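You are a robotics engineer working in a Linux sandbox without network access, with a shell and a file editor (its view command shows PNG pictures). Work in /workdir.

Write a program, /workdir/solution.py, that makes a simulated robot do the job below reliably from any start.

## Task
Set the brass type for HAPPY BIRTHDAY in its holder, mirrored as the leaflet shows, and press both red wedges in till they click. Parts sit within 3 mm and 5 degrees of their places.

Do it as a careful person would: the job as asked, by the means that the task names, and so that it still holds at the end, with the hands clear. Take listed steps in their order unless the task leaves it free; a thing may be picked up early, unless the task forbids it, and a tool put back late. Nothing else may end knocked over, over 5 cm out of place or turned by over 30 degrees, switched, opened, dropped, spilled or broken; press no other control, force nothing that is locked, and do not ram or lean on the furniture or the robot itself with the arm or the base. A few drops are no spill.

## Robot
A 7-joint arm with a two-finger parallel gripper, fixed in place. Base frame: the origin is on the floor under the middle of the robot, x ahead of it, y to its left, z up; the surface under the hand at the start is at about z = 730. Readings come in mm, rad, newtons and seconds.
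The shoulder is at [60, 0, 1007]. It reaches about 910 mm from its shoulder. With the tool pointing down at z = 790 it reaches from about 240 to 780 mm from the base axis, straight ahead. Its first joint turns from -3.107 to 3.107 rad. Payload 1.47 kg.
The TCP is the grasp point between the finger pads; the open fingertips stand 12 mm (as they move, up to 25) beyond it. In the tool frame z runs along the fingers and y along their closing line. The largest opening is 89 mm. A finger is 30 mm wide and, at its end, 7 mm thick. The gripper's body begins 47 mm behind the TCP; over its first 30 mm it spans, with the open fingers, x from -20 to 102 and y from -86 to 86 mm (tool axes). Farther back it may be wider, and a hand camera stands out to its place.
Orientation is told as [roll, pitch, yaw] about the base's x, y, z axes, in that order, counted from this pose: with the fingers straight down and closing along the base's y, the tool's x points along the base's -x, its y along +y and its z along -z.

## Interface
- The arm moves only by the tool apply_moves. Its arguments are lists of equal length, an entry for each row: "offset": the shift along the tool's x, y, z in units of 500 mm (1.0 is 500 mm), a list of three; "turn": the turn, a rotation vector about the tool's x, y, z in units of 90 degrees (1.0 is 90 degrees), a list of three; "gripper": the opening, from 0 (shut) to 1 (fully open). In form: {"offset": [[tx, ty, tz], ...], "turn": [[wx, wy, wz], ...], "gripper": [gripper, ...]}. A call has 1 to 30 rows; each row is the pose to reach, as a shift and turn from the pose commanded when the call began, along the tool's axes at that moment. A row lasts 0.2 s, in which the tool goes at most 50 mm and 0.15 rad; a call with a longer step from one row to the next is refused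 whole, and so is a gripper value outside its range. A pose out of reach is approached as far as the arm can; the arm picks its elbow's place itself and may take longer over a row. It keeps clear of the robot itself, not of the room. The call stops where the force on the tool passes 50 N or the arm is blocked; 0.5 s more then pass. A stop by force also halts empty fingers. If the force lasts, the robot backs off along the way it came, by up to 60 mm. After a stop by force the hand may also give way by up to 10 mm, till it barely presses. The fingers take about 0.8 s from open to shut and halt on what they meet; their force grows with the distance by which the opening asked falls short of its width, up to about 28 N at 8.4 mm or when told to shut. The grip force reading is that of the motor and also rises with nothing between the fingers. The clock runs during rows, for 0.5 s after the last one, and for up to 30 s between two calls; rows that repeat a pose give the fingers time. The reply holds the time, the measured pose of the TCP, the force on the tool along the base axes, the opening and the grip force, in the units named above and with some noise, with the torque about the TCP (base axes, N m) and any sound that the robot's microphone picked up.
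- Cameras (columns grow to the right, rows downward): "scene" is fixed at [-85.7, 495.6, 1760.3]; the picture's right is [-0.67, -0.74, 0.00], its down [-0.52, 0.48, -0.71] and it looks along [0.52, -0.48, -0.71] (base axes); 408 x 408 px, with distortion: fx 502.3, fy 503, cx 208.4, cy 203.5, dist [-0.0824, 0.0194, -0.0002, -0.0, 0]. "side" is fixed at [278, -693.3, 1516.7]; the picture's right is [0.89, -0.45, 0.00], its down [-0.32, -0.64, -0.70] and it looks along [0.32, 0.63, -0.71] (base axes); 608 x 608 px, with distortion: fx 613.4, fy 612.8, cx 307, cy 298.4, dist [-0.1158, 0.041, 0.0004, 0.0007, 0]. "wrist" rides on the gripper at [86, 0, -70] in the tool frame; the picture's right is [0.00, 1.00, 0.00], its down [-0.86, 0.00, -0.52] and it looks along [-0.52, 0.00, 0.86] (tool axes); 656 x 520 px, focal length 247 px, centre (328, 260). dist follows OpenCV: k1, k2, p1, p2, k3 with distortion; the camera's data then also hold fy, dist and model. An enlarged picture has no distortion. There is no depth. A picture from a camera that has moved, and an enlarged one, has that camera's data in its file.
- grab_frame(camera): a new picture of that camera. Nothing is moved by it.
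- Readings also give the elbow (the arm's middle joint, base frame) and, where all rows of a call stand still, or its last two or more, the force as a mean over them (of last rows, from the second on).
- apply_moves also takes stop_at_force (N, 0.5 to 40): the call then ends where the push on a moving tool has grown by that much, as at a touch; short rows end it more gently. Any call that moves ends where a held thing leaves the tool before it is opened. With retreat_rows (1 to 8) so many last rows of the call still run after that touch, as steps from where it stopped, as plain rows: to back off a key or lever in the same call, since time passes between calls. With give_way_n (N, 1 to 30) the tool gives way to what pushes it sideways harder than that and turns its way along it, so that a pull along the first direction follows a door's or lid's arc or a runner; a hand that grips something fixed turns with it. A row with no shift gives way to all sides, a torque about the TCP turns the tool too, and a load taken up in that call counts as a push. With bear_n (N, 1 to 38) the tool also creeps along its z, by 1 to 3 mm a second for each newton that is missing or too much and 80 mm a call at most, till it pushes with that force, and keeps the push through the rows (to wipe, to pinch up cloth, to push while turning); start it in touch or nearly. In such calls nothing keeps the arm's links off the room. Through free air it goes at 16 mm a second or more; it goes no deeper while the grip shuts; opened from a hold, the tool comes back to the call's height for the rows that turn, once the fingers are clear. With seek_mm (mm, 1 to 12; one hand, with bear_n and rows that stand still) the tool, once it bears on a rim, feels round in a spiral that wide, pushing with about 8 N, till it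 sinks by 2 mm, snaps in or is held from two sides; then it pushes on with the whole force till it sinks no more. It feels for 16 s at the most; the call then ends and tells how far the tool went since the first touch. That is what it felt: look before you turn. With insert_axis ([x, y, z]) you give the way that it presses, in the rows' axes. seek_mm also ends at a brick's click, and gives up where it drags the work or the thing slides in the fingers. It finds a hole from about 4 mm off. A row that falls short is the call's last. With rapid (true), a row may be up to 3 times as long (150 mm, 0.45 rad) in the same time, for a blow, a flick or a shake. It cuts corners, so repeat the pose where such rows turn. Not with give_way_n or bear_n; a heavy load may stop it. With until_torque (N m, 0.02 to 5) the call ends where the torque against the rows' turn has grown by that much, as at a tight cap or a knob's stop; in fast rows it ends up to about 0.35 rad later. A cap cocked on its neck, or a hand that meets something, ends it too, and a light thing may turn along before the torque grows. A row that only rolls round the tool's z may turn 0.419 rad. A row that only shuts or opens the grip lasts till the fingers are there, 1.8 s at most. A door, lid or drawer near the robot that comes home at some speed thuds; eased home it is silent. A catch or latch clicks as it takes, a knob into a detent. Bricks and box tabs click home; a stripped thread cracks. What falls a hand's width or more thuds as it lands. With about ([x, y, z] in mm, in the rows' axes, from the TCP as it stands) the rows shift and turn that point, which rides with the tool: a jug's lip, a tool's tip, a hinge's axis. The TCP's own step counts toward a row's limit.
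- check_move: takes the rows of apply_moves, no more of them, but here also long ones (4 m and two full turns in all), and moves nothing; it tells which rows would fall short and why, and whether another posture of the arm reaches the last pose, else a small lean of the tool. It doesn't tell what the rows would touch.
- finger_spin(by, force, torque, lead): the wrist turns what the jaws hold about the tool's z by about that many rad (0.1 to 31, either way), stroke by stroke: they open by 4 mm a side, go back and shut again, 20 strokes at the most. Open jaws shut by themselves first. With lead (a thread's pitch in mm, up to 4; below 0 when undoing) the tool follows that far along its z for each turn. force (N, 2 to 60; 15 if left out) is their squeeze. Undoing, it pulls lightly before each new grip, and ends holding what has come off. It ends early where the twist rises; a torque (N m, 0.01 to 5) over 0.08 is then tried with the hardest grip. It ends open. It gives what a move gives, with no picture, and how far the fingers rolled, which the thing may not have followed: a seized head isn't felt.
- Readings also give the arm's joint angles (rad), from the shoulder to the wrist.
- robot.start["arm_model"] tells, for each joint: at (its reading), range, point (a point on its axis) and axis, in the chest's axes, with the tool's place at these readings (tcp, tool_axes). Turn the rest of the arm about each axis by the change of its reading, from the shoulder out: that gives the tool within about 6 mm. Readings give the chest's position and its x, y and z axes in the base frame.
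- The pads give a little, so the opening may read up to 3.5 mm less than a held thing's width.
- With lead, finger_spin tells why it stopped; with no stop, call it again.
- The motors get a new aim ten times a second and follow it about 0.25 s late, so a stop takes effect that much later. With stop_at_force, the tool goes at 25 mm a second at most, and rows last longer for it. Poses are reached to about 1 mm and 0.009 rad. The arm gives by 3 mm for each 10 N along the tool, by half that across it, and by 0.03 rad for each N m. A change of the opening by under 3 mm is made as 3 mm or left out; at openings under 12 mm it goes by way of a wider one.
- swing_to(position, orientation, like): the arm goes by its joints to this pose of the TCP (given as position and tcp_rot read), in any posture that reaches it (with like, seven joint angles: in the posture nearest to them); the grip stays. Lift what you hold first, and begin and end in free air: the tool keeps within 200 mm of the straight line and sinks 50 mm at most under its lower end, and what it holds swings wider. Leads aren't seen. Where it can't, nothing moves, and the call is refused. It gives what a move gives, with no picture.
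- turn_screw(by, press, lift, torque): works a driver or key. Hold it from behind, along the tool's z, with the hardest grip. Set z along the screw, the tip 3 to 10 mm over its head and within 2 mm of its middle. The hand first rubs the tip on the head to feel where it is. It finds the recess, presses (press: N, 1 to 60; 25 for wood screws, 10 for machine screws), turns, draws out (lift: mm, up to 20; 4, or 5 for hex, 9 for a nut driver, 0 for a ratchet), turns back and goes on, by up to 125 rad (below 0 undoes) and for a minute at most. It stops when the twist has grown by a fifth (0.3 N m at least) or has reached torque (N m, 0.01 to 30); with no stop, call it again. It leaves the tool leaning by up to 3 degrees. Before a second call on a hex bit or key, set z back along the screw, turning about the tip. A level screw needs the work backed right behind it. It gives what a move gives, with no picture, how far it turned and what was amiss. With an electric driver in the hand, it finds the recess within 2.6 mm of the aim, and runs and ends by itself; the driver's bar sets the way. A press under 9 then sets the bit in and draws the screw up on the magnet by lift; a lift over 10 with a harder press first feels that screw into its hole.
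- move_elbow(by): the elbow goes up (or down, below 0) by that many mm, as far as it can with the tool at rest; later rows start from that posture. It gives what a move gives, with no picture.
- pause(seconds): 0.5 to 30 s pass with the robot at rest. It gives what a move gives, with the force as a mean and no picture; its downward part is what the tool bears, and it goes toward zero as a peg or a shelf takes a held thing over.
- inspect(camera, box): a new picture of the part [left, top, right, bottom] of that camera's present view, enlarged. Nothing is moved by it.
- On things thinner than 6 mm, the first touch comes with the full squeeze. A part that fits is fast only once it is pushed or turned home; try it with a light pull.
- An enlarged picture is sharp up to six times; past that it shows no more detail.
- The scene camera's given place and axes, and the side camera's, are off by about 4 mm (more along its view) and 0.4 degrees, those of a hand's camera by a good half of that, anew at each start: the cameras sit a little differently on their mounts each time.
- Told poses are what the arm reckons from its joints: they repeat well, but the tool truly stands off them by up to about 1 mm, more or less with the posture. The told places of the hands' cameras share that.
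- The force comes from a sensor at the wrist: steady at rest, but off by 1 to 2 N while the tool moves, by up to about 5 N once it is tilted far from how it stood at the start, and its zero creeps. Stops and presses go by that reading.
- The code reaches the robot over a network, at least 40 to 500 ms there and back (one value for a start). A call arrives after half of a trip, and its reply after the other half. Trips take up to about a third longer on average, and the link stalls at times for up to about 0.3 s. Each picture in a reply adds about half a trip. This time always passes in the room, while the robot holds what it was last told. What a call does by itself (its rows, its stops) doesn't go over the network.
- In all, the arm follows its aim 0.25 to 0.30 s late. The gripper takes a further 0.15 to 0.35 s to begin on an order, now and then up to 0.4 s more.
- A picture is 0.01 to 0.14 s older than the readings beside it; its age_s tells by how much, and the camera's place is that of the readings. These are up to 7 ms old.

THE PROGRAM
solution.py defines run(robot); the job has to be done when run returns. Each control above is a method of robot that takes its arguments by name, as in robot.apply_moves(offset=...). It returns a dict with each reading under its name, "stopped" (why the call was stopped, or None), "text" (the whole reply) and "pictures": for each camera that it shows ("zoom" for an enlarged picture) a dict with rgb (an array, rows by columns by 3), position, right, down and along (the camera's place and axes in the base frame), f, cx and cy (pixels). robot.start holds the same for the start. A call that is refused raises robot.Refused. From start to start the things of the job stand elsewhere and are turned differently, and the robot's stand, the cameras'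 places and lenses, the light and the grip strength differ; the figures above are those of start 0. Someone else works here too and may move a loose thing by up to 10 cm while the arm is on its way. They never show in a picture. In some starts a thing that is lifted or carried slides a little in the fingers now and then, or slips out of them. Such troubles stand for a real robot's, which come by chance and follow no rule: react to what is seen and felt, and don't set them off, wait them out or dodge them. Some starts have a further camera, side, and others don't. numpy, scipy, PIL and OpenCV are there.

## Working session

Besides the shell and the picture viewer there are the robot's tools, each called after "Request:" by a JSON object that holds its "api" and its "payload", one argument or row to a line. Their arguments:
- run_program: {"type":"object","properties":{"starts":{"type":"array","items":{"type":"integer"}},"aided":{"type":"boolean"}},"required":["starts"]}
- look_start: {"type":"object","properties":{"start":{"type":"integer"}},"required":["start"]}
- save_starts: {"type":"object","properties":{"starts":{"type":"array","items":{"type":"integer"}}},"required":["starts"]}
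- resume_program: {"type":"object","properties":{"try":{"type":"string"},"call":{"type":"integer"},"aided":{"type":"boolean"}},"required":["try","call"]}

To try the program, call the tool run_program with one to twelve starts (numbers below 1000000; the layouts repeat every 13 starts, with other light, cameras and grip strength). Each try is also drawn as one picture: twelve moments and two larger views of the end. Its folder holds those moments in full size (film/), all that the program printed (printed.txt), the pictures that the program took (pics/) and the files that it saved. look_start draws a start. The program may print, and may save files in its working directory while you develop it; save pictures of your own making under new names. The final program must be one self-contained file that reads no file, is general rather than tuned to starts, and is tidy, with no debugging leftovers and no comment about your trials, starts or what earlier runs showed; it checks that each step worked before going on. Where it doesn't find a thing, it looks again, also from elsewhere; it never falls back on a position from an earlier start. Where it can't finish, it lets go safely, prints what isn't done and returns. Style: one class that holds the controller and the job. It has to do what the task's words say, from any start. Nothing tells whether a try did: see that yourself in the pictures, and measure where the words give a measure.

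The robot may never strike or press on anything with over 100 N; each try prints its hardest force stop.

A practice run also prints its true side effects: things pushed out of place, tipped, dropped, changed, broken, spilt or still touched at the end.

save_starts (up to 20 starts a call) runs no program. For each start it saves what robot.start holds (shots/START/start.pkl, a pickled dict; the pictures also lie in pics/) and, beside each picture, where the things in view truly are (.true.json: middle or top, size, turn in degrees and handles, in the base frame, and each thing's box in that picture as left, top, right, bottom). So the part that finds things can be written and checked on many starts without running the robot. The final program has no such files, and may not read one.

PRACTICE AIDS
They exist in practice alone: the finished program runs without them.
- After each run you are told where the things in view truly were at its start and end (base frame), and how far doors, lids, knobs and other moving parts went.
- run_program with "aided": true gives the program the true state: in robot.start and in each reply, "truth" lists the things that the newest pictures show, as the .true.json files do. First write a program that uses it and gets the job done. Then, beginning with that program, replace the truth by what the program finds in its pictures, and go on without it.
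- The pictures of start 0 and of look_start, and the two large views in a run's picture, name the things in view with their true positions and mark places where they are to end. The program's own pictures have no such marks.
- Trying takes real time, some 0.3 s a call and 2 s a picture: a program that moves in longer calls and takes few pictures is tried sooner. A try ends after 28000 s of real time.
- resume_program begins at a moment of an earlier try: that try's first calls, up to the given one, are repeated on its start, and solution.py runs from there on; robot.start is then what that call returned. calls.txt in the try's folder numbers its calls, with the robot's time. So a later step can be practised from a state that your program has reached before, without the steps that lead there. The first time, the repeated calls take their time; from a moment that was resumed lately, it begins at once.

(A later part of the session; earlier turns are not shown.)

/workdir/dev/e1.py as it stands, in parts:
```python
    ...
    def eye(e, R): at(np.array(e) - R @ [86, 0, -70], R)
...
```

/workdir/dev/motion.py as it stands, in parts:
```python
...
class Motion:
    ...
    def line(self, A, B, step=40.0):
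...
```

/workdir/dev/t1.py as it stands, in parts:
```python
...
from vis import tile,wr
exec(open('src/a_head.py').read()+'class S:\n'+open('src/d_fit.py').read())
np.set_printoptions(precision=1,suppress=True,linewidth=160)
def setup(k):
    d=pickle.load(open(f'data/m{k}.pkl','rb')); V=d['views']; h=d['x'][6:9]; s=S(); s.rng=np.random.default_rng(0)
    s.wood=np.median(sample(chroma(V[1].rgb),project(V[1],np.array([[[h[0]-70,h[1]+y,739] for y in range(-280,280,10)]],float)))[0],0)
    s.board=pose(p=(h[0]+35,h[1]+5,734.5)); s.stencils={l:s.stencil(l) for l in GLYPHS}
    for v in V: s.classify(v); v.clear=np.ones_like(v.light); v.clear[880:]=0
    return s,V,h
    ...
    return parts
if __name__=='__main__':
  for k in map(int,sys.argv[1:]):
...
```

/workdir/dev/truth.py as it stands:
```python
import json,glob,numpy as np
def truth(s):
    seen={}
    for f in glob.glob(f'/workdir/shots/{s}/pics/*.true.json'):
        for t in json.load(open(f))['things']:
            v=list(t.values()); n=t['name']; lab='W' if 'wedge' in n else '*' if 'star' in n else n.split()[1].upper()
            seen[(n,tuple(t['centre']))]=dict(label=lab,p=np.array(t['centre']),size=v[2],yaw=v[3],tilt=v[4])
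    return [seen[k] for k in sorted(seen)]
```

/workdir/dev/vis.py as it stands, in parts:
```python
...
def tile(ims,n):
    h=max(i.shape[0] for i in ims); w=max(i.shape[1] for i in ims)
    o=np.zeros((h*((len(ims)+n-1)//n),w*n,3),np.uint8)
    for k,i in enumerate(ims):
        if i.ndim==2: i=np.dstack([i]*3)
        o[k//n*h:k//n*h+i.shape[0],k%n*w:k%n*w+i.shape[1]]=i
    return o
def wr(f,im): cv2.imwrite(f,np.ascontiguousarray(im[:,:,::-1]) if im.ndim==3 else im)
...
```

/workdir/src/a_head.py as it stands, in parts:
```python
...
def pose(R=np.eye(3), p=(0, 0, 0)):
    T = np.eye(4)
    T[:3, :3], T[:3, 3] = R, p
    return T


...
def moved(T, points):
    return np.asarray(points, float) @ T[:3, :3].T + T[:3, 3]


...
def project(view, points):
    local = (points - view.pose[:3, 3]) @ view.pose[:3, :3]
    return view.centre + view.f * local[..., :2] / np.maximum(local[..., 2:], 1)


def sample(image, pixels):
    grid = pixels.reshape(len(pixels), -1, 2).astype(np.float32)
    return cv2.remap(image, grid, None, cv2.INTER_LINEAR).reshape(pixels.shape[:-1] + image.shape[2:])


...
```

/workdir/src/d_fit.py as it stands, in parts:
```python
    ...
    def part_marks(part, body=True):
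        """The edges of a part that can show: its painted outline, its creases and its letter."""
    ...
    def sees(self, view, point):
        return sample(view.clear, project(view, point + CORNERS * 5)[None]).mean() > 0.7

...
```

```bash
cd /workdir; python - <<'E'
s=open('src/a_head.py').read()
s=s.replace('''def sample(image, pixels):
    grid = pixels.reshape(len(pixels), -1, 2).astype(np.float32)
    return cv2.remap(image, grid, None, cv2.INTER_LINEAR).reshape(pixels.shape[:-1] + image.shape[2:])''','''def sample(image, pixels):
    grid = pixels.reshape(len(pixels), -1, 2).astype(np.float32)
    values = cv2.remap(image, grid, None, cv2.INTER_LINEAR, borderMode=cv2.BORDER_REPLICATE)
    return values.reshape(pixels.shape[:-1] + image.shape[2:])''')
open('src/a_head.py','w').write(s)
s=open('dev/t1.py').read()
s=s.replace("v.clear[880:]=0","v.clear[880:]=0; v.clear[0]=0; v.clear[:,[0,-1]]=0")
s=s.replace("if __name__","""def show(s,P,V,f='/tmp/o.png',n=3,cols=12):
    ims=[]
    for p in P:
        c=p.pose[:3,3]; W=sorted([v for v in V if s.sees(v,c)],key=lambda v:np.linalg.norm(v.pose[:3,3]-c))
        for v in (W+[None]*n)[:n]:
            if v is None: ims.append(np.zeros((140,140,3),np.uint8)); continue
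            z=3*np.linalg.norm(c-v.pose[:3,3])/v.f*.85; M=np.c_[np.eye(2)*z,70-z*project(v,c)]; im=cv2.warpAffine(v.rgb,M,(140,140))
            for (_,seg,_),col in zip(s.part_marks(p)(p.pose,v)[::-1],((0,255,255),(255,0,255),(0,0,255))):
                for a,b in (project(v,moved(p.pose,seg))*z+M[:,2]) if len(seg) else []: cv2.line(im,tuple((a*16).astype(int)),tuple((b*16).astype(int)),col,1,cv2.LINE_AA,4)
            cv2.putText(im,f'{p.label} {p.score:.2f}',(2,12),0,.4,(255,255,255)); ims.append(im)
    wr(f,tile(ims,cols))
if __name__""")
s+="    show(s,P[:28],V)\n"
open('dev/t1.py','w').write(s)
E
python dev/t1.py 10 | cut -c1-100
```

```text
== 10 19 6.3
wedg 5 q0.68 L0.00 tilt90  [562.  -87.9 745.7] [('w', 0.68, 0.0), ('w', 0.46, 0.0), ('w', 0.23, 0.0)
wedg 5 q0.61 L0.00 tilt90  ('W', 90, [-1.4, 0.4, -0.3], 104) [('w', 0.61, 0.0), ('w', 0.49, 0.0), ('
None 4 q0.65 L0.00 tilt90 [21.1 25.  20.7] ('H', 90, [-1.7, -1.3, -0.4], -110) [('N', 0.2, 0.0)]
None 4 q0.62 L0.00 tilt180 [21.4 26.2 20.3] ('D', 90, [-1.6, -0.8, -0.0], 0) [('N', 0.53, 0.0)]
None 2 q0.76 L0.00 tilt90 [21.  24.4 21.3] ('Y', 90, [-0.8, -0.1, -1.6], -90) [('N', 0.58, 0.0)]
A    4 q0.93 L0.97 tilt0  ('A', 0, [-0.8, 0.2, -0.5], 0) [('I', 0.34, 0.78)]
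*    5 q0.88 L0.98 tilt0  ('*', 0, [-0.8, 0.0, -0.3], -180) []
I    3 q0.88 L0.95 tilt1  ('I', 0, [-0.8, 0.1, -0.8], -180) [('T', 0.47, 0.76)]
K    2 q0.95 L0.94 tilt1  [ 699.4 -199.8  750. ] []
Y    4 q0.92 L0.95 tilt0  ('Y', 0, [-1.0, 0.3, -0.7], 0) []
E    4 q0.96 L0.97 tilt1  [618.7 315.3 750.1] [('I', 0.75, 0.85)]
H    4 q0.92 L0.98 tilt0  ('H', 0, [-1.4, 0.3, -0.8], 0) [('I', 0.53, 0.78)]
P    6 q0.87 L0.97 tilt0  ('P', 0, [-1.3, 0.2, -0.6], 0) [('I', 0.72, 0.89)]
P    6 q0.88 L0.98 tilt0  ('P', 0, [-1.0, 0.3, -0.7], 0) [('I', 0.61, 0.88), ('R', 0.53, 0.75)]
R    5 q0.87 L0.97 tilt0  ('R', 0, [-1.0, 0.1, -0.4], 0) []
*    2 q0.94 L0.98 tilt0  ('*', 0, [-0.8, 0.3, -0.8], 180) []
B    2 q0.95 L0.95 tilt1  ('B', 0, [-1.1, 0.5, -1.1], 0) [('I', 0.76, 0.85)]
A    2 q0.96 L0.97 tilt1  ('A', 0, [-1.0, 0.2, -1.1], 0) []
T    2 q0.95 L0.97 tilt1  ('T', 0, [-1.1, 0.3, -0.9], 0) [('I', 0.64, 0.9)]
```

View /tmp/o.png

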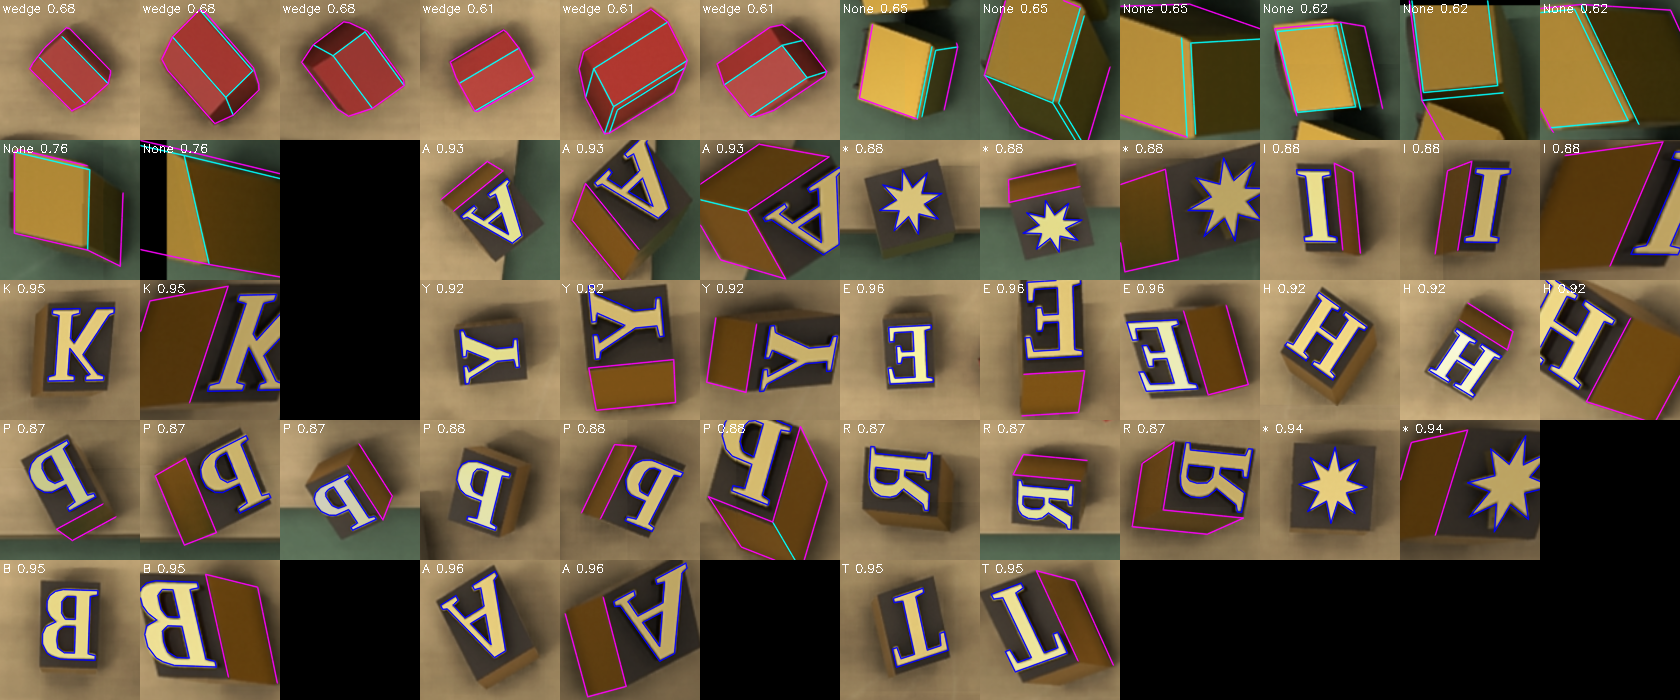

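```bash
cd /workdir; ls -la . src dev data | head -120
```

```text
.:
total 56
drwxr-xr-x  9 agent agent 4096 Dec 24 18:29 .
drwxr-xr-x 22 root  root  4096 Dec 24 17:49 ..
drwxr-xr-x  2 agent agent 4096 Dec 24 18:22 data
drwxr-xr-x  2 agent agent 4096 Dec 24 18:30 dev
drwxr-xr-x  2 agent agent 4096 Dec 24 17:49 pics
drwxr-xr-x 38 agent agent 4096 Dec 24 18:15 runs
drwxr-xr-x 25 agent agent 4096 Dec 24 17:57 shots
-rw-r--r--  1 agent agent 8255 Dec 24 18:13 solution.py
drwxr-xr-x  2 agent agent 4096 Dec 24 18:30 src
drwxr-xr-x  3 agent agent 4096 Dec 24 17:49 start0
-rw-r--r--  1 agent agent  559 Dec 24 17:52 tr.py

data:
total 416008
drwxr-xr-x 2 agent agent     4096 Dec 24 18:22 .
drwxr-xr-x 9 agent agent     4096 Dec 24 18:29 ..
lrwxrwxrwx 1 agent agent       18 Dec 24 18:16 0 -> ../runs/013_start0
lrwxrwxrwx 1 agent agent       18 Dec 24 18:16 1 -> ../runs/014_start1
lrwxrwxrwx 1 agent agent       19 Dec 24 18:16 10 -> ../runs/015_start10
lrwxrwxrwx 1 agent agent       19 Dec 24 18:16 11 -> ../runs/015_start11
lrwxrwxrwx 1 agent agent       19 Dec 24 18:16 12 -> ../runs/015_start12
lrwxrwxrwx 1 agent agent       19 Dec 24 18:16 2 -> ../runs/015_start41
lrwxrwxrwx 1 agent agent       22 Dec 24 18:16 3 -> ../runs/015_start50001
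lrwxrwxrwx 1 agent agent       18 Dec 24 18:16 4 -> ../runs/015_start4
lrwxrwxrwx 1 agent agent       18 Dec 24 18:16 5 -> ../runs/015_start5
lrwxrwxrwx 1 agent agent       18 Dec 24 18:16 6 -> ../runs/015_start6
lrwxrwxrwx 1 agent agent       18 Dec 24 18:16 7 -> ../runs/015_start7
lrwxrwxrwx 1 agent agent       18 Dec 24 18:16 8 -> ../runs/015_start8
lrwxrwxrwx 1 agent agent       18 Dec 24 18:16 9 -> ../runs/015_start9
-rw-r--r-- 1 agent agent 32765922 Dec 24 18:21 m0.pkl
-rw-r--r-- 1 agent agent 32765922 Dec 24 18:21 m1.pkl
-rw-r--r-- 1 agent agent 32765922 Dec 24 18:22 m10.pkl
-rw-r--r-- 1 agent agent 32765922 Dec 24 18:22 m11.pkl
-rw-r--r-- 1 agent agent 32765922 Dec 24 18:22 m12.pkl
-rw-r--r-- 1 agent agent 32765922 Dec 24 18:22 m2.pkl
-rw-r--r-- 1 agent agent 32765922 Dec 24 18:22 m3.pkl
-rw-r--r-- 1 agent agent 32765922 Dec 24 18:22 m4.pkl
-rw-r--r-- 1 agent agent 32765922 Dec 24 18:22 m5.pkl
-rw-r--r-- 1 agent agent 32765922 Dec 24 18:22 m6.pkl
-rw-r--r-- 1 agent agent 32765922 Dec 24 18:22 m7.pkl
-rw-r--r-- 1 agent agent 32765922 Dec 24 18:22 m8.pkl
-rw-r--r-- 1 agent agent 32765922 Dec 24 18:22 m9.pkl

dev:
total 76
drwxr-xr-x 2 agent agent 4096 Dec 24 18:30 .
drwxr-xr-x 9 agent agent 4096 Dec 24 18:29 ..
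-rw-r--r-- 1 agent agent 2370 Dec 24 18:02 base.py
-rw-r--r-- 1 agent agent 4487 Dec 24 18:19 cal.py
-rw-r--r-- 1 agent agent 3593 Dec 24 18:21 cal2.py
-rw-r--r-- 1 agent agent 3343 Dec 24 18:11 e1.py
-rw-r--r-- 1 agent agent 1022 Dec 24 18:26 gly.py
-rw-r--r-- 1 agent agent 2289 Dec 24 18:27 gly2.py
-rw-r--r-- 1 agent agent 1097 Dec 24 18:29 gly3.py
-rw-r--r-- 1 agent agent 1041 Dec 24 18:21 mos.py
-rw-r--r-- 1 agent agent 4901 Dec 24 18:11 motion.py
-rw-r--r-- 1 agent agent 1649 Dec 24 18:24 p1.py
-rw-r--r-- 1 agent agent 3881 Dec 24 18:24 p2.py
-rw-r--r-- 1 agent agent 3038 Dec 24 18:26 shape.py
-rw-r--r-- 1 agent agent 3281 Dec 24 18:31 t1.py
-rw-r--r-- 1 agent agent  438 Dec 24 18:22 truth.py
-rw-r--r-- 1 agent agent 1266 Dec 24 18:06 vis.py

src:
total 32
drwxr-xr-x 2 agent agent  4096 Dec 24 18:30 .
drwxr-xr-x 9 agent agent  4096 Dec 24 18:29 ..
-rw-r--r-- 1 agent agent  7433 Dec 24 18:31 a_head.py
-rw-r--r-- 1 agent agent 14442 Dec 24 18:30 d_fit.py
```

```bash
cd /workdir; cat src/a_head.py
```

```text
"""Sets the brass type for HAPPY BIRTHDAY in its holder and locks both rows with the red wedges.

Lengths are in mm and poses are 4x4 matrices in the base frame. In a part's own frame x runs along
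its row, y points to the head of its letter and z to its face. The holder's frame has the same axes
as the parts that are set in it, and lies in the middle of its rim.
"""
import itertools
from types import SimpleNamespace as Record

import cv2
import numpy as np
from scipy.spatial.transform import Rotation

ROWS = ("*HAPPY*", "BIRTHDAY")
WEDGE = "wedge"

# Body width and mirrored outline (in 0.1 mm, counters after the bars) of each kind of type.
GLYPHS = {
    "*": (27.2, "113,0 47,19 80,80 19,47 0,113 -19,47 -80,80 -47,19 -113,0 -47,-19 -80,-80 -19,-47 "
                "0,-113 19,-47 80,-80 47,-19"),
    "A": (21.5, "-20,102 -85,-83 -100,-89 -100,-102 -17,-102 -17,-89 -37,-84 -21,-37 49,-37 64,-84 "
                "43,-88 43,-102 100,-102 100,-89 86,-83 22,102 | 13,65 41,-15 -14,-15"),
    "B": (19.5, "89,102 -24,102 -49,96 -68,83 -76,67 -76,42 -66,24 -46,8 -78,-7 -89,-28 -89,-58 "
                "-73,-85 -57,-94 -27,-102 89,-102 89,-88 65,-83 65,84 89,89 | 19,-5 19,-82 -15,-82 "
                "-37,-69 -41,-45 -37,-18 -20,-5 | 18,82 18,17 -15,17 -27,34 -27,67 -11,82"),
    "D": (20.7, "96,102 -17,102 -51,92 -74,75 -92,40 -97,-2 -92,-40 -67,-82 -41,-97 -17,-102 96,-102 "
                "96,-89 73,-83 73,84 96,89 | 25,82 25,-81 -13,-81 -32,-69 -42,-49 -46,-14 -46,30 "
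                "-36,57 -23,72 -6,82"),
    "E": (17.9, "82,102 -72,102 -72,50 -55,50 -51,82 15,82 15,13 -28,13 -32,33 -48,33 -48,-29 -33,-29 "
                "-27,-8 15,-8 15,-81 -59,-81 -67,-44 -83,-44 -79,-102 82,-102 82,-88 60,-83 60,84 82,89"),
    "H": (20.9, "-97,102 -97,89 -76,84 -76,-84 -97,-89 -97,-102 -11,-102 -11,-89 -32,-84 -32,-7 32,-7 "
                "32,-84 11,-89 11,-102 97,-102 97,-89 76,-84 76,84 97,89 97,102 11,102 11,89 32,84 "
                "32,13 -32,13 -32,84 -11,89 -11,102"),
    "I": (12.0, "-53,102 -53,89 -27,84 -27,-84 -53,-89 -53,-102 53,-102 53,-89 27,-84 27,84 53,89 53,102"),
    "K": (21.5, "-83,102 -83,90 -61,83 -10,27 -84,-84 -98,-88 -98,-102 -41,-102 21,-7 34,-20 34,-84 "
                "11,-89 11,-102 98,-102 98,-89 76,-84 76,84 98,89 98,102 13,102 13,89 34,84 34,9 "
                "-37,85 -24,89 -24,102"),
    "P": (18.3, "85,102 -32,102 -60,91 -78,73 -85,50 -83,17 -64,-10 -43,-21 12,-22 12,-84 -20,-89 "
                "-20,-102 83,-102 83,-89 61,-84 61,84 85,89 | 12,82 12,-3 -19,0 -34,20 -34,61 -26,75 "
                "-11,82"),
    "R": (19.9, "92,102 -5,102 -32,96 -51,83 -62,59 -62,28 -55,8 -32,-15 -73,-82 -92,-89 -92,-102 "
                "-36,-102 11,-16 29,-16 29,-84 9,-89 9,-102 92,-102 92,-89 72,-84 72,84 92,89 | -6,81 "
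                "28,81 28,4 0,4 -17,17 -21,48 -16,72"),
    "T": (19.0, "-89,102 -89,44 -73,44 -68,81 -22,81 -22,-84 -50,-89 -50,-102 50,-102 50,-89 22,-84 "
                "22,81 68,81 73,44 89,44 89,102"),
    "Y": (20.4, "97,102 2,102 2,89 24,84 -15,8 -53,84 -32,89 -32,102 -97,102 -97,89 -77,83 -25,-22 "
                "-25,-84 -54,-89 -54,-102 49,-102 49,-89 21,-84 21,-24 76,83 97,89"),
}
TYPE_HALF_DEPTH, TYPE_HALF_HEIGHT, RELIEF = 12.5, 10.3, 2.6
WEDGE_LEVELS = ((-10, 3.85, 11.5), (-3.1, 6.85, 12.5), (9, 6.85, 12.5), (10, 5.85, 11.5))

TABLE_GUESS = 730.0
BOARD_HALF = np.array([127.0, 320.0, 4.5])
HOLDER_HALF = np.array([95.0, 43.2, 9.0])
LEAFLET_HALF = np.array([210.0, 150.0, 3.0])

UP = np.array([0.0, 0.0, 1.0])
DOWNWARD = np.diag([-1.0, 1.0, -1.0])
CORNERS = np.array(list(itertools.product((-1.0, 1.0), repeat=3)))
QUARTER_TURNS = Rotation.create_group("O").as_matrix().round()


def unit(v):
    return v / np.maximum(np.linalg.norm(v, axis=-1, keepdims=True), 1e-9)


def ramp(x, zero, one):
    return np.clip((x - zero) / (one - zero), 0, 1)


def rot(vector):
    return Rotation.from_rotvec(vector).as_matrix()


def spin(axis, degrees):
    return rot(np.eye(3)[axis] * np.radians(degrees))


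def rotvec(R):
    return Rotation.from_matrix(R).as_rotvec()


def pose(R=np.eye(3), p=(0, 0, 0)):
    T = np.eye(4)
    T[:3, :3], T[:3, 3] = R, p
    return T


def shifted(T, by):
    return pose(T[:3, :3], T[:3, 3] + by)


def inv(T):
    return pose(T[:3, :3].T, -T[:3, :3].T @ T[:3, 3])


def moved(T, points):
    return np.asarray(points, float) @ T[:3, :3].T + T[:3, 3]


def attitude(yaw, tilt=0.0):
    """Tool axes; at yaw 180 the camera is on the far side, and a positive tilt lifts that side."""
    return spin(2, yaw) @ spin(1, tilt) @ DOWNWARD


def solid(levels):
    """A convex body from its rectangular sections (z, half x, half y); its top is the last face."""
    points = np.array([(a * x, b * y, z) for z, x, y in levels for a, b in ((1, 1), (-1, 1), (-1, -1), (1, -1))])
    top = len(points) - 4
    sides = [(k + i, k + (i + 1) % 4, k + 4 + (i + 1) % 4, k + 4 + i) for k in range(0, top, 4) for i in range(4)]
    faces = np.array([(3, 2, 1, 0)] + sides + [range(top, top + 4)])
    owner = {(face[i], face[(i + 1) % 4]): k for k, face in enumerate(faces) for i in range(4)}
    edges = np.array([edge for edge in owner if edge[0] < edge[1]])
    left, right = np.array([(owner[a, b], owner[b, a]) for a, b in edges]).T
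    normals = unit(np.cross(points[faces[:, 2]] - points[faces[:, 0]], points[faces[:, 3]] - points[faces[:, 1]]))
    return Record(points=points, faces=faces, edges=edges, left=left, right=right, normals=normals)


def new_part(label, T, half=None):
    """A wedge, a piece of type, or (label None) a piece of type that has not been read yet."""
    if label == WEDGE:
        body = solid(WEDGE_LEVELS)
    else:
        x, y, z = half if label is None else (GLYPHS[label][0] / 2, TYPE_HALF_DEPTH, TYPE_HALF_HEIGHT)
        body = solid([(-z, x - 1, y - 1), (1 - z, x, y), (z, x, y)])
    return Record(label=label, pose=T, body=body, half=body.points.max(0), score=0.0,
                  paint="red" if label == WEDGE else "brass")


def outlines(label):
    return [np.array([p.split(",") for p in ring.split()], float) / 10 for ring in GLYPHS[label][1].split("|")]


def pieces(segments, length):
    """Cuts line segments into pieces of about the given length."""
    cuts = [np.linspace(a, b, max(1, round(np.linalg.norm(np.subtract(b, a)) / length)) + 1) for a, b in segments]
    return np.array([pair for cut in cuts for pair in zip(cut[:-1], cut[1:])]).reshape(-1, 2, 3)


def rim(half_x, half_y, z=0.0):
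    ring = np.array([(half_x, half_y, z), (-half_x, half_y, z), (-half_x, -half_y, z), (half_x, -half_y, z)])
    return list(zip(ring, np.roll(ring, -1, 0)))


def project(view, points):
    local = (points - view.pose[:3, 3]) @ view.pose[:3, :3]
    return view.centre + view.f * local[..., :2] / np.maximum(local[..., 2:], 1)


def sample(image, pixels):
    grid = pixels.reshape(len(pixels), -1, 2).astype(np.float32)
    values = cv2.remap(image, grid, None, cv2.INTER_LINEAR, borderMode=cv2.BORDER_REPLICATE)
    return values.reshape(pixels.shape[:-1] + image.shape[2:])


def paint_over(image, view, points, value):
    cv2.fillConvexPoly(image, cv2.convexHull(project(view, points).round().astype(np.int32)), value)


def chroma(rgb):
    """Log ratios of red and blue to green, which neither shade nor exposure change."""
    logs = np.log(cv2.GaussianBlur(rgb.astype(np.float32), (0, 0), 0.8) + 4)
    return logs[..., [0, 2]] - logs[..., 1:2]
```

```bash
cd /workdir; cat src/d_fit.py
```

```text
    # ---------------------------------------------------------------- fitting models to pictures

    def classify(self, view):
        """Adds the maps that the fits work on; colours count relative to the board's wood."""
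        redder, bluer = cv2.split(chroma(view.rgb) - self.wood)
        view.light = cv2.GaussianBlur(view.rgb.astype(np.float32).mean(2), (0, 0), 0.7)
        view.brass = ramp(-bluer, 0.14, 0.4)
        view.red = ramp(redder, 0.35, 0.6)
        view.grey = ramp(bluer - redder, 0.05, 0.4)
        view.warm = ramp(redder, -0.3, -0.05)
        return view

    def align(self, T, views, marks, reaches, freedom, axes=np.eye(3), drift=0.01):
        """Moves a model until its edges lie on the edges in the pictures.

        marks(T, view) lists (map, segments in the model's frame, sided); a sided edge has the
        higher values on its left. freedom holds the expected errors of shift and turn along the
        given axes and of stretch, drift that of each picture's own place. The result holds the
        pose, the stretch, each picture's drift in pixels and the share of the edges that match.
        """
        start, x = T, np.zeros(9 + 2 * len(views))
        stiffness = 1 / np.r_[freedom, np.zeros(9 - len(freedom)), np.full(2 * len(views), drift)].clip(1e-5) ** 2
        scales = [view.f / ((T[:3, 3] - view.pose[:3, 3]) @ view.pose[:3, 2]) for view in views]
        match = 0.0
        for reach in reaches:
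            rows = []
            for k, (view, scale) in enumerate(zip(views, scales)):
                for image, segments, sided in marks(T, view):
                    if not len(segments):
                        continue
                    local = segments * (1 + x[6:9])
                    ends = project(view, moved(T, local)) + x[9 + 2 * k:11 + 2 * k] * scale
                    normal, miss, weight, found = self.find_edges(view, image, ends, reach * scale, sided)
                    middle = moved(T, local.mean(1))
                    ray = moved(inv(view.pose), middle)
                    pull = np.c_[normal, -(normal * ray[:, :2]).sum(1) / ray[:, 2]] @ view.pose[:3, :3].T
                    pull *= view.f / scale / ray[:, 2:]
                    slide = np.zeros((len(pull), 2 * len(views)))
                    slide[:, 2 * k:2 * k + 2] = normal
                    rows.append(np.c_[pull @ axes, np.cross(middle - T[:3, 3], pull) @ axes,
                                      pull @ T[:3, :3] * segments.mean(1), slide, miss / scale, weight / scale, found])
            if not rows:
                break
            table = np.concatenate(rows)
            J, (miss, weight, found) = table[:, :-3], table[:, -3:].T
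            step = np.zeros_like(x)
            for tolerance in np.maximum(reach / np.arange(1, 7), 0.25):
                trust = 4 * weight * found / (1 + ((miss - J @ step) / tolerance) ** 2) ** 2
                step = np.linalg.solve(J.T @ (J * trust[:, None]) + np.diag(stiffness), J.T @ (trust * miss) - stiffness * x)
            x += step
            T = pose(rot(axes @ x[3:6]) @ start[:3, :3], start[:3, 3] + axes @ x[:3])
            match = (weight * found * np.exp(-((miss - J @ step) / 0.5) ** 2)).sum() / max(weight.sum(), 1e-6)
        return Record(pose=T, stretch=1 + x[6:9], drifts=x[9:].reshape(-1, 2) * np.c_[scales], match=match)

    @staticmethod
    def find_edges(view, image, ends, reach, sided):
        """For each line piece: its normal, the way to the best edge, its length and the edge's strength."""
        along = ends[:, 1] - ends[:, 0]
        normal = unit(along[:, ::-1] * [1, -1])
        offsets = np.arange(-np.ceil(reach) - 2, np.ceil(reach) + 2.1, 0.5)
        spots = ends[:, :1] + along[:, None] * np.linspace(0.15, 0.85, 5)[:, None]
        profile = sample(image, spots[:, :, None] + normal[:, None, None] * offsets[:, None]).mean(1)
        rise = (profile[:, 4:] - profile[:, :-4]) / np.maximum(profile.mean(1, keepdims=True), 0.5)
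        rise, offsets = rise if sided else np.abs(rise), offsets[2:-2]
        peak = np.argmax(rise * np.exp(-0.5 * (offsets / reach) ** 2), 1).clip(1, len(offsets) - 2)
        before, best, after = (rise[np.arange(len(rise)), peak + k] for k in (-1, 0, 1))
        miss = offsets[peak] + 0.25 * np.clip((before - after) / np.minimum(before - 2 * best + after, -1e-6), -2, 2)
        length = np.linalg.norm(along, axis=1) * (sample(view.clear, spots).min(1) > 0.99)
        return normal, miss, length, ramp(best, 0.03, 0.25)

    @staticmethod
    def part_marks(part, body=True):
        """The edges of a part that can show: its painted outline, its creases and its letter."""
        shape = part.body
        segments = shape.points[shape.edges]
        letter = np.zeros((0, 2, 3))
        if part.label in GLYPHS:
            rings = [np.c_[ring, np.full(len(ring), part.half[2] + RELIEF)] for ring in outlines(part.label)]
            letter = pieces([pair for ring in rings for pair in zip(ring, np.roll(ring, -1, 0))], 5)

        def marks(T, view):
            facing = (unit(moved(inv(T), view.pose[:3, 3]) - shape.points[shape.faces[:, 0]]) * shape.normals).sum(1)
            found = [(view.light, letter, True)] if facing[-1] > 0.25 else []
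            if body:
                if part.label != WEDGE:
                    facing[-1] = -1
                plain = 0 if part.label == WEDGE else 0.25
                left, right = facing[shape.left], facing[shape.right]
                border = np.r_[segments[(left > plain) & (right <= 0)], segments[(right > plain) & (left <= 0), ::-1]]
                long = np.linalg.norm(segments[:, 1] - segments[:, 0], axis=1) > 8
                found += [(getattr(view, part.paint), pieces(border, 7), True),
                          (view.light, pieces(segments[(np.minimum(left, right) > 0.3) & long], 7), False)]
            return found
        return marks

    def search(self, place, views, paint, flat):
        """Evolves poses near a place until a body best covers the pictures' unexplained paint."""
        part = new_part(WEDGE if paint == "red" else None, pose(), (10, TYPE_HALF_DEPTH, TYPE_HALF_HEIGHT))
        shape, rng, count = part.body, self.rng, 900
        loops = np.eye(len(shape.faces))[shape.right] - np.eye(len(shape.faces))[shape.left]
        spots = np.linspace(0.125, 0.875, 4, dtype=np.float32)[:, None]
        crops = []
        for view in views:
            zoom = 2 * ((place - view.pose[:3, 3]) @ view.pose[:3, 2]) / view.f
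            warp = np.c_[np.eye(2) * zoom, 100 - zoom * project(view, place)]
            evidence = cv2.GaussianBlur(cv2.warpAffine(view.evidence, warp, (200, 200)), (0, 0), 1)
            crops.append(Record(pose=view.pose, f=view.f * zoom, centre=warp @ np.r_[view.centre, 1],
                                sums=np.cumsum(evidence, 1) - evidence / 2))

        def rate(centre, R, width):
            points = (shape.points * np.c_[width, np.ones((len(R), 2))][:, None]) @ R.transpose(0, 2, 1)
            if flat:
                centre[:, 2] = self.level(centre) - points[..., 2].min(1)
            points += centre[:, None]
            covered = area = 0
            for crop in crops:
                pixels = project(crop, points).astype(np.float32)
                a, b = pixels[:, shape.edges[:, 0]], pixels[:, shape.edges[:, 1]]
                drop = (b - a)[..., 1] / 4
                size = np.maximum(((a + b)[..., 0] / 2 * drop) @ loops, 0)
                sums = sample(crop.sums, a[:, :, None] + (b - a)[:, :, None] * spots).mean(2)
                covered, area = covered + (size > 0) * ((sums * drop) @ loops), area + size
            total = covered.sum(1)
            if paint == "brass":
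                total -= 1.5 * covered[:, -1] + 0.5 * area[:, -1]
            sunk = np.maximum(self.level(points, 2) - points[..., 2] - 1, 0)
            return total / len(crops) - 3 * (sunk ** 2).sum(1)

        centre = place + rng.normal(size=(count, 3)) * [7, 7, 5]
        R = rot(UP * rng.uniform(0, 7, (count, 1))) @ rng.choice(QUARTER_TURNS, count) if flat else \
            Rotation.from_quat(rng.normal(size=(count, 4))).as_matrix()
        width = np.ones(count)
        scores = rate(centre, R, width)
        for parents, children, size in [(50, 16, 1)] * 2 + [(24, 24, 0.7)] * 3 + [(10, 40, 0.4)] * 4 + [(4, 70, 0.2)] * 5:
            chosen = np.repeat(np.argsort(-scores)[:parents], children)
            change = rng.normal(size=(len(chosen), 7)) * size * (rng.random((len(chosen), 7)) < 0.6)
            swapped = rng.random(len(chosen)) < 0.2
            change[::children], swapped[::children] = 0, False
            centre = centre[chosen] + 3 * change[:, :3]
            R = rot(0.15 * change[:, 3:6] * (UP if flat else 1)) @ R[chosen]
            R[swapped] = R[swapped] @ rng.choice(QUARTER_TURNS, swapped.sum())
            width = np.clip(width[chosen] + 0.2 * change[:, 6] * (paint == "brass"), 0.58, 1.38)
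            scores = rate(centre, R, width)
            best = scores.reshape(parents, children).argmax(1) + np.arange(parents) * children
            centre, R, width, scores = centre[best], R[best], width[best], scores[best]
        best = scores.argmax()
        part = new_part(part.label, pose(R[best], centre[best]), part.half * [width[best], 1, 1])
        part.cover = scores[best]
        return part

    @staticmethod
    def face_picture(view, T, height, half, image=None):
        """The plane at a height of the model's frame, drawn at two pixels a mm."""
        x, y = np.meshgrid(np.arange(-half, half + 0.1, 0.5), np.arange(-half, half + 0.1, 0.5))
        return sample(view.light if image is None else image, project(view, moved(T, np.dstack([x, y, x * 0 + height]))))

    @staticmethod
    def stencil(label):
        image = np.zeros((47 * 8, 47 * 8), np.uint8)
        cv2.fillPoly(image, [(ring * 16 + 187.5).round().astype(np.int32) for ring in outlines(label)], 255)
        margin = max(0, 23 - int(GLYPHS[label][0]))
        image = cv2.resize(image.astype(np.float32), (47, 47), interpolation=cv2.INTER_AREA)
        return cv2.GaussianBlur(image, (0, 0), 0.6)[:, margin:47 - margin]

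    @staticmethod
    def facing(view, T):
        return unit(view.pose[:3, 3] - T[:3, 3]) @ T[:3, 2]

    def readings(self, block, views):
        """The likeliest letters on any side of an unread block, as parts."""
        guesses = []
        for turn in QUARTER_TURNS:
            side = block.pose @ pose(turn)
            height = np.abs(turn[:, 2]) @ block.half + RELIEF
            for view in sorted(views, key=lambda v: -self.facing(v, side))[:2]:
                if self.facing(view, side) < 0.35 or self.face_picture(view, side, height - RELIEF, 5, view.brass).mean() > 0.9:
                    continue
                for angle in (-10, 0, 10):
                    T = side @ pose(spin(2, angle))
                    picture = self.face_picture(view, T, height, 18)
                    for label, stencil in self.stencils.items():
                        _, score, _, corner = cv2.minMaxLoc(cv2.matchTemplate(picture, stencil, cv2.TM_CCOEFF_NORMED))
                        middle = (corner + (np.array(stencil.shape[::-1]) - 1) / 2) / 2 - 18
                        guesses.append((score, label, T @ pose(p=(*middle, height - RELIEF - TYPE_HALF_HEIGHT))))
        best = {label: T for score, label, T in sorted(guesses, key=lambda guess: guess[0]) if score > 0.5}
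        ranked = sorted(best, key=lambda label: -max(guess[0] for guess in guesses if guess[1] == label))
        return [new_part(label, best[label]) for label in ranked[:3]]

    def refine(self, part, views, reaches, freedom, axes=np.eye(3), body=True):
        """Fits a part's edges and scores the outcome from 0 to 1."""
        stretch = [0.1 * (part.label is None)] * 3 if len(views) > 1 else []
        fit = self.align(part.pose, views, self.part_marks(part, body), reaches, list(freedom) + stretch, axes,
                         0.4 if len(views) > 1 else 0.01)
        part = new_part(part.label, fit.pose, part.half * fit.stretch)
        part.score = fit.match
        if part.label in GLYPHS:
            likeness = []
            for view, drift in zip(views, fit.drifts):
                if self.facing(view, part.pose) > 0.35:
                    view = Record(pose=view.pose, f=view.f, centre=view.centre + drift, light=view.light)
                    picture = self.face_picture(view, part.pose, part.half[2] + RELIEF, 11.5)
                    stencil = self.stencils[part.label]
                    margin = (47 - stencil.shape[1]) // 2
                    likeness.append(cv2.matchTemplate(picture[:, margin:47 - margin], stencil, cv2.TM_CCOEFF_NORMED).max())
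            part.likeness = np.mean(sorted(likeness)[-2:]) if likeness else None
        return part

    def recognise(self, place, views, paint):
        """Finds the pose of the part near a place, and its letter if that shows."""
        views = [view for view in views if self.sees(view, place)]
        free = [3, 3, 3, 0.2, 0.2, 0.2]
        blocks = []
        for flat in (True, False):
            rough = self.search(place, views, paint, flat)
            block = self.refine(rough, views, (2, 1.2, 0.8), free)
            block.cover = rough.cover
            blocks.append(block)
        blocks.sort(key=lambda block: -block.score)
        if paint == "red":
            twins = [blocks[0].pose @ pose(spin(*turn)) for turn in ((0, 180), (0, 90), (0, -90))]
            blocks += [self.refine(new_part(WEDGE, T), views, (3, 2, 1.2, 0.8), free) for T in twins]
            return max(blocks, key=lambda block: block.score), blocks
        for block in blocks:
            read = [self.refine(part, views, (2.5, 1.5, 1, 0.7, 0.7), free) for part in self.readings(block, views)]
            read = [part for part in read if (part.likeness or 0) > 0.75]
            if read:
                return max(read, key=lambda part: part.likeness + part.score), read
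        return blocks[0], blocks

    def sees(self, view, point):
        return sample(view.clear, project(view, point + CORNERS * 5)[None]).mean() > 0.7

    def level(self, points, inset=0.0):
        """The height of the board or the mat under points."""
        local = np.abs((points - self.board[:3, 3]) @ self.board[:3, :2])
        return self.board[2, 3] + np.where((local < BOARD_HALF[:2] - inset).all(-1), 1, -1) * BOARD_HALF[2]
```

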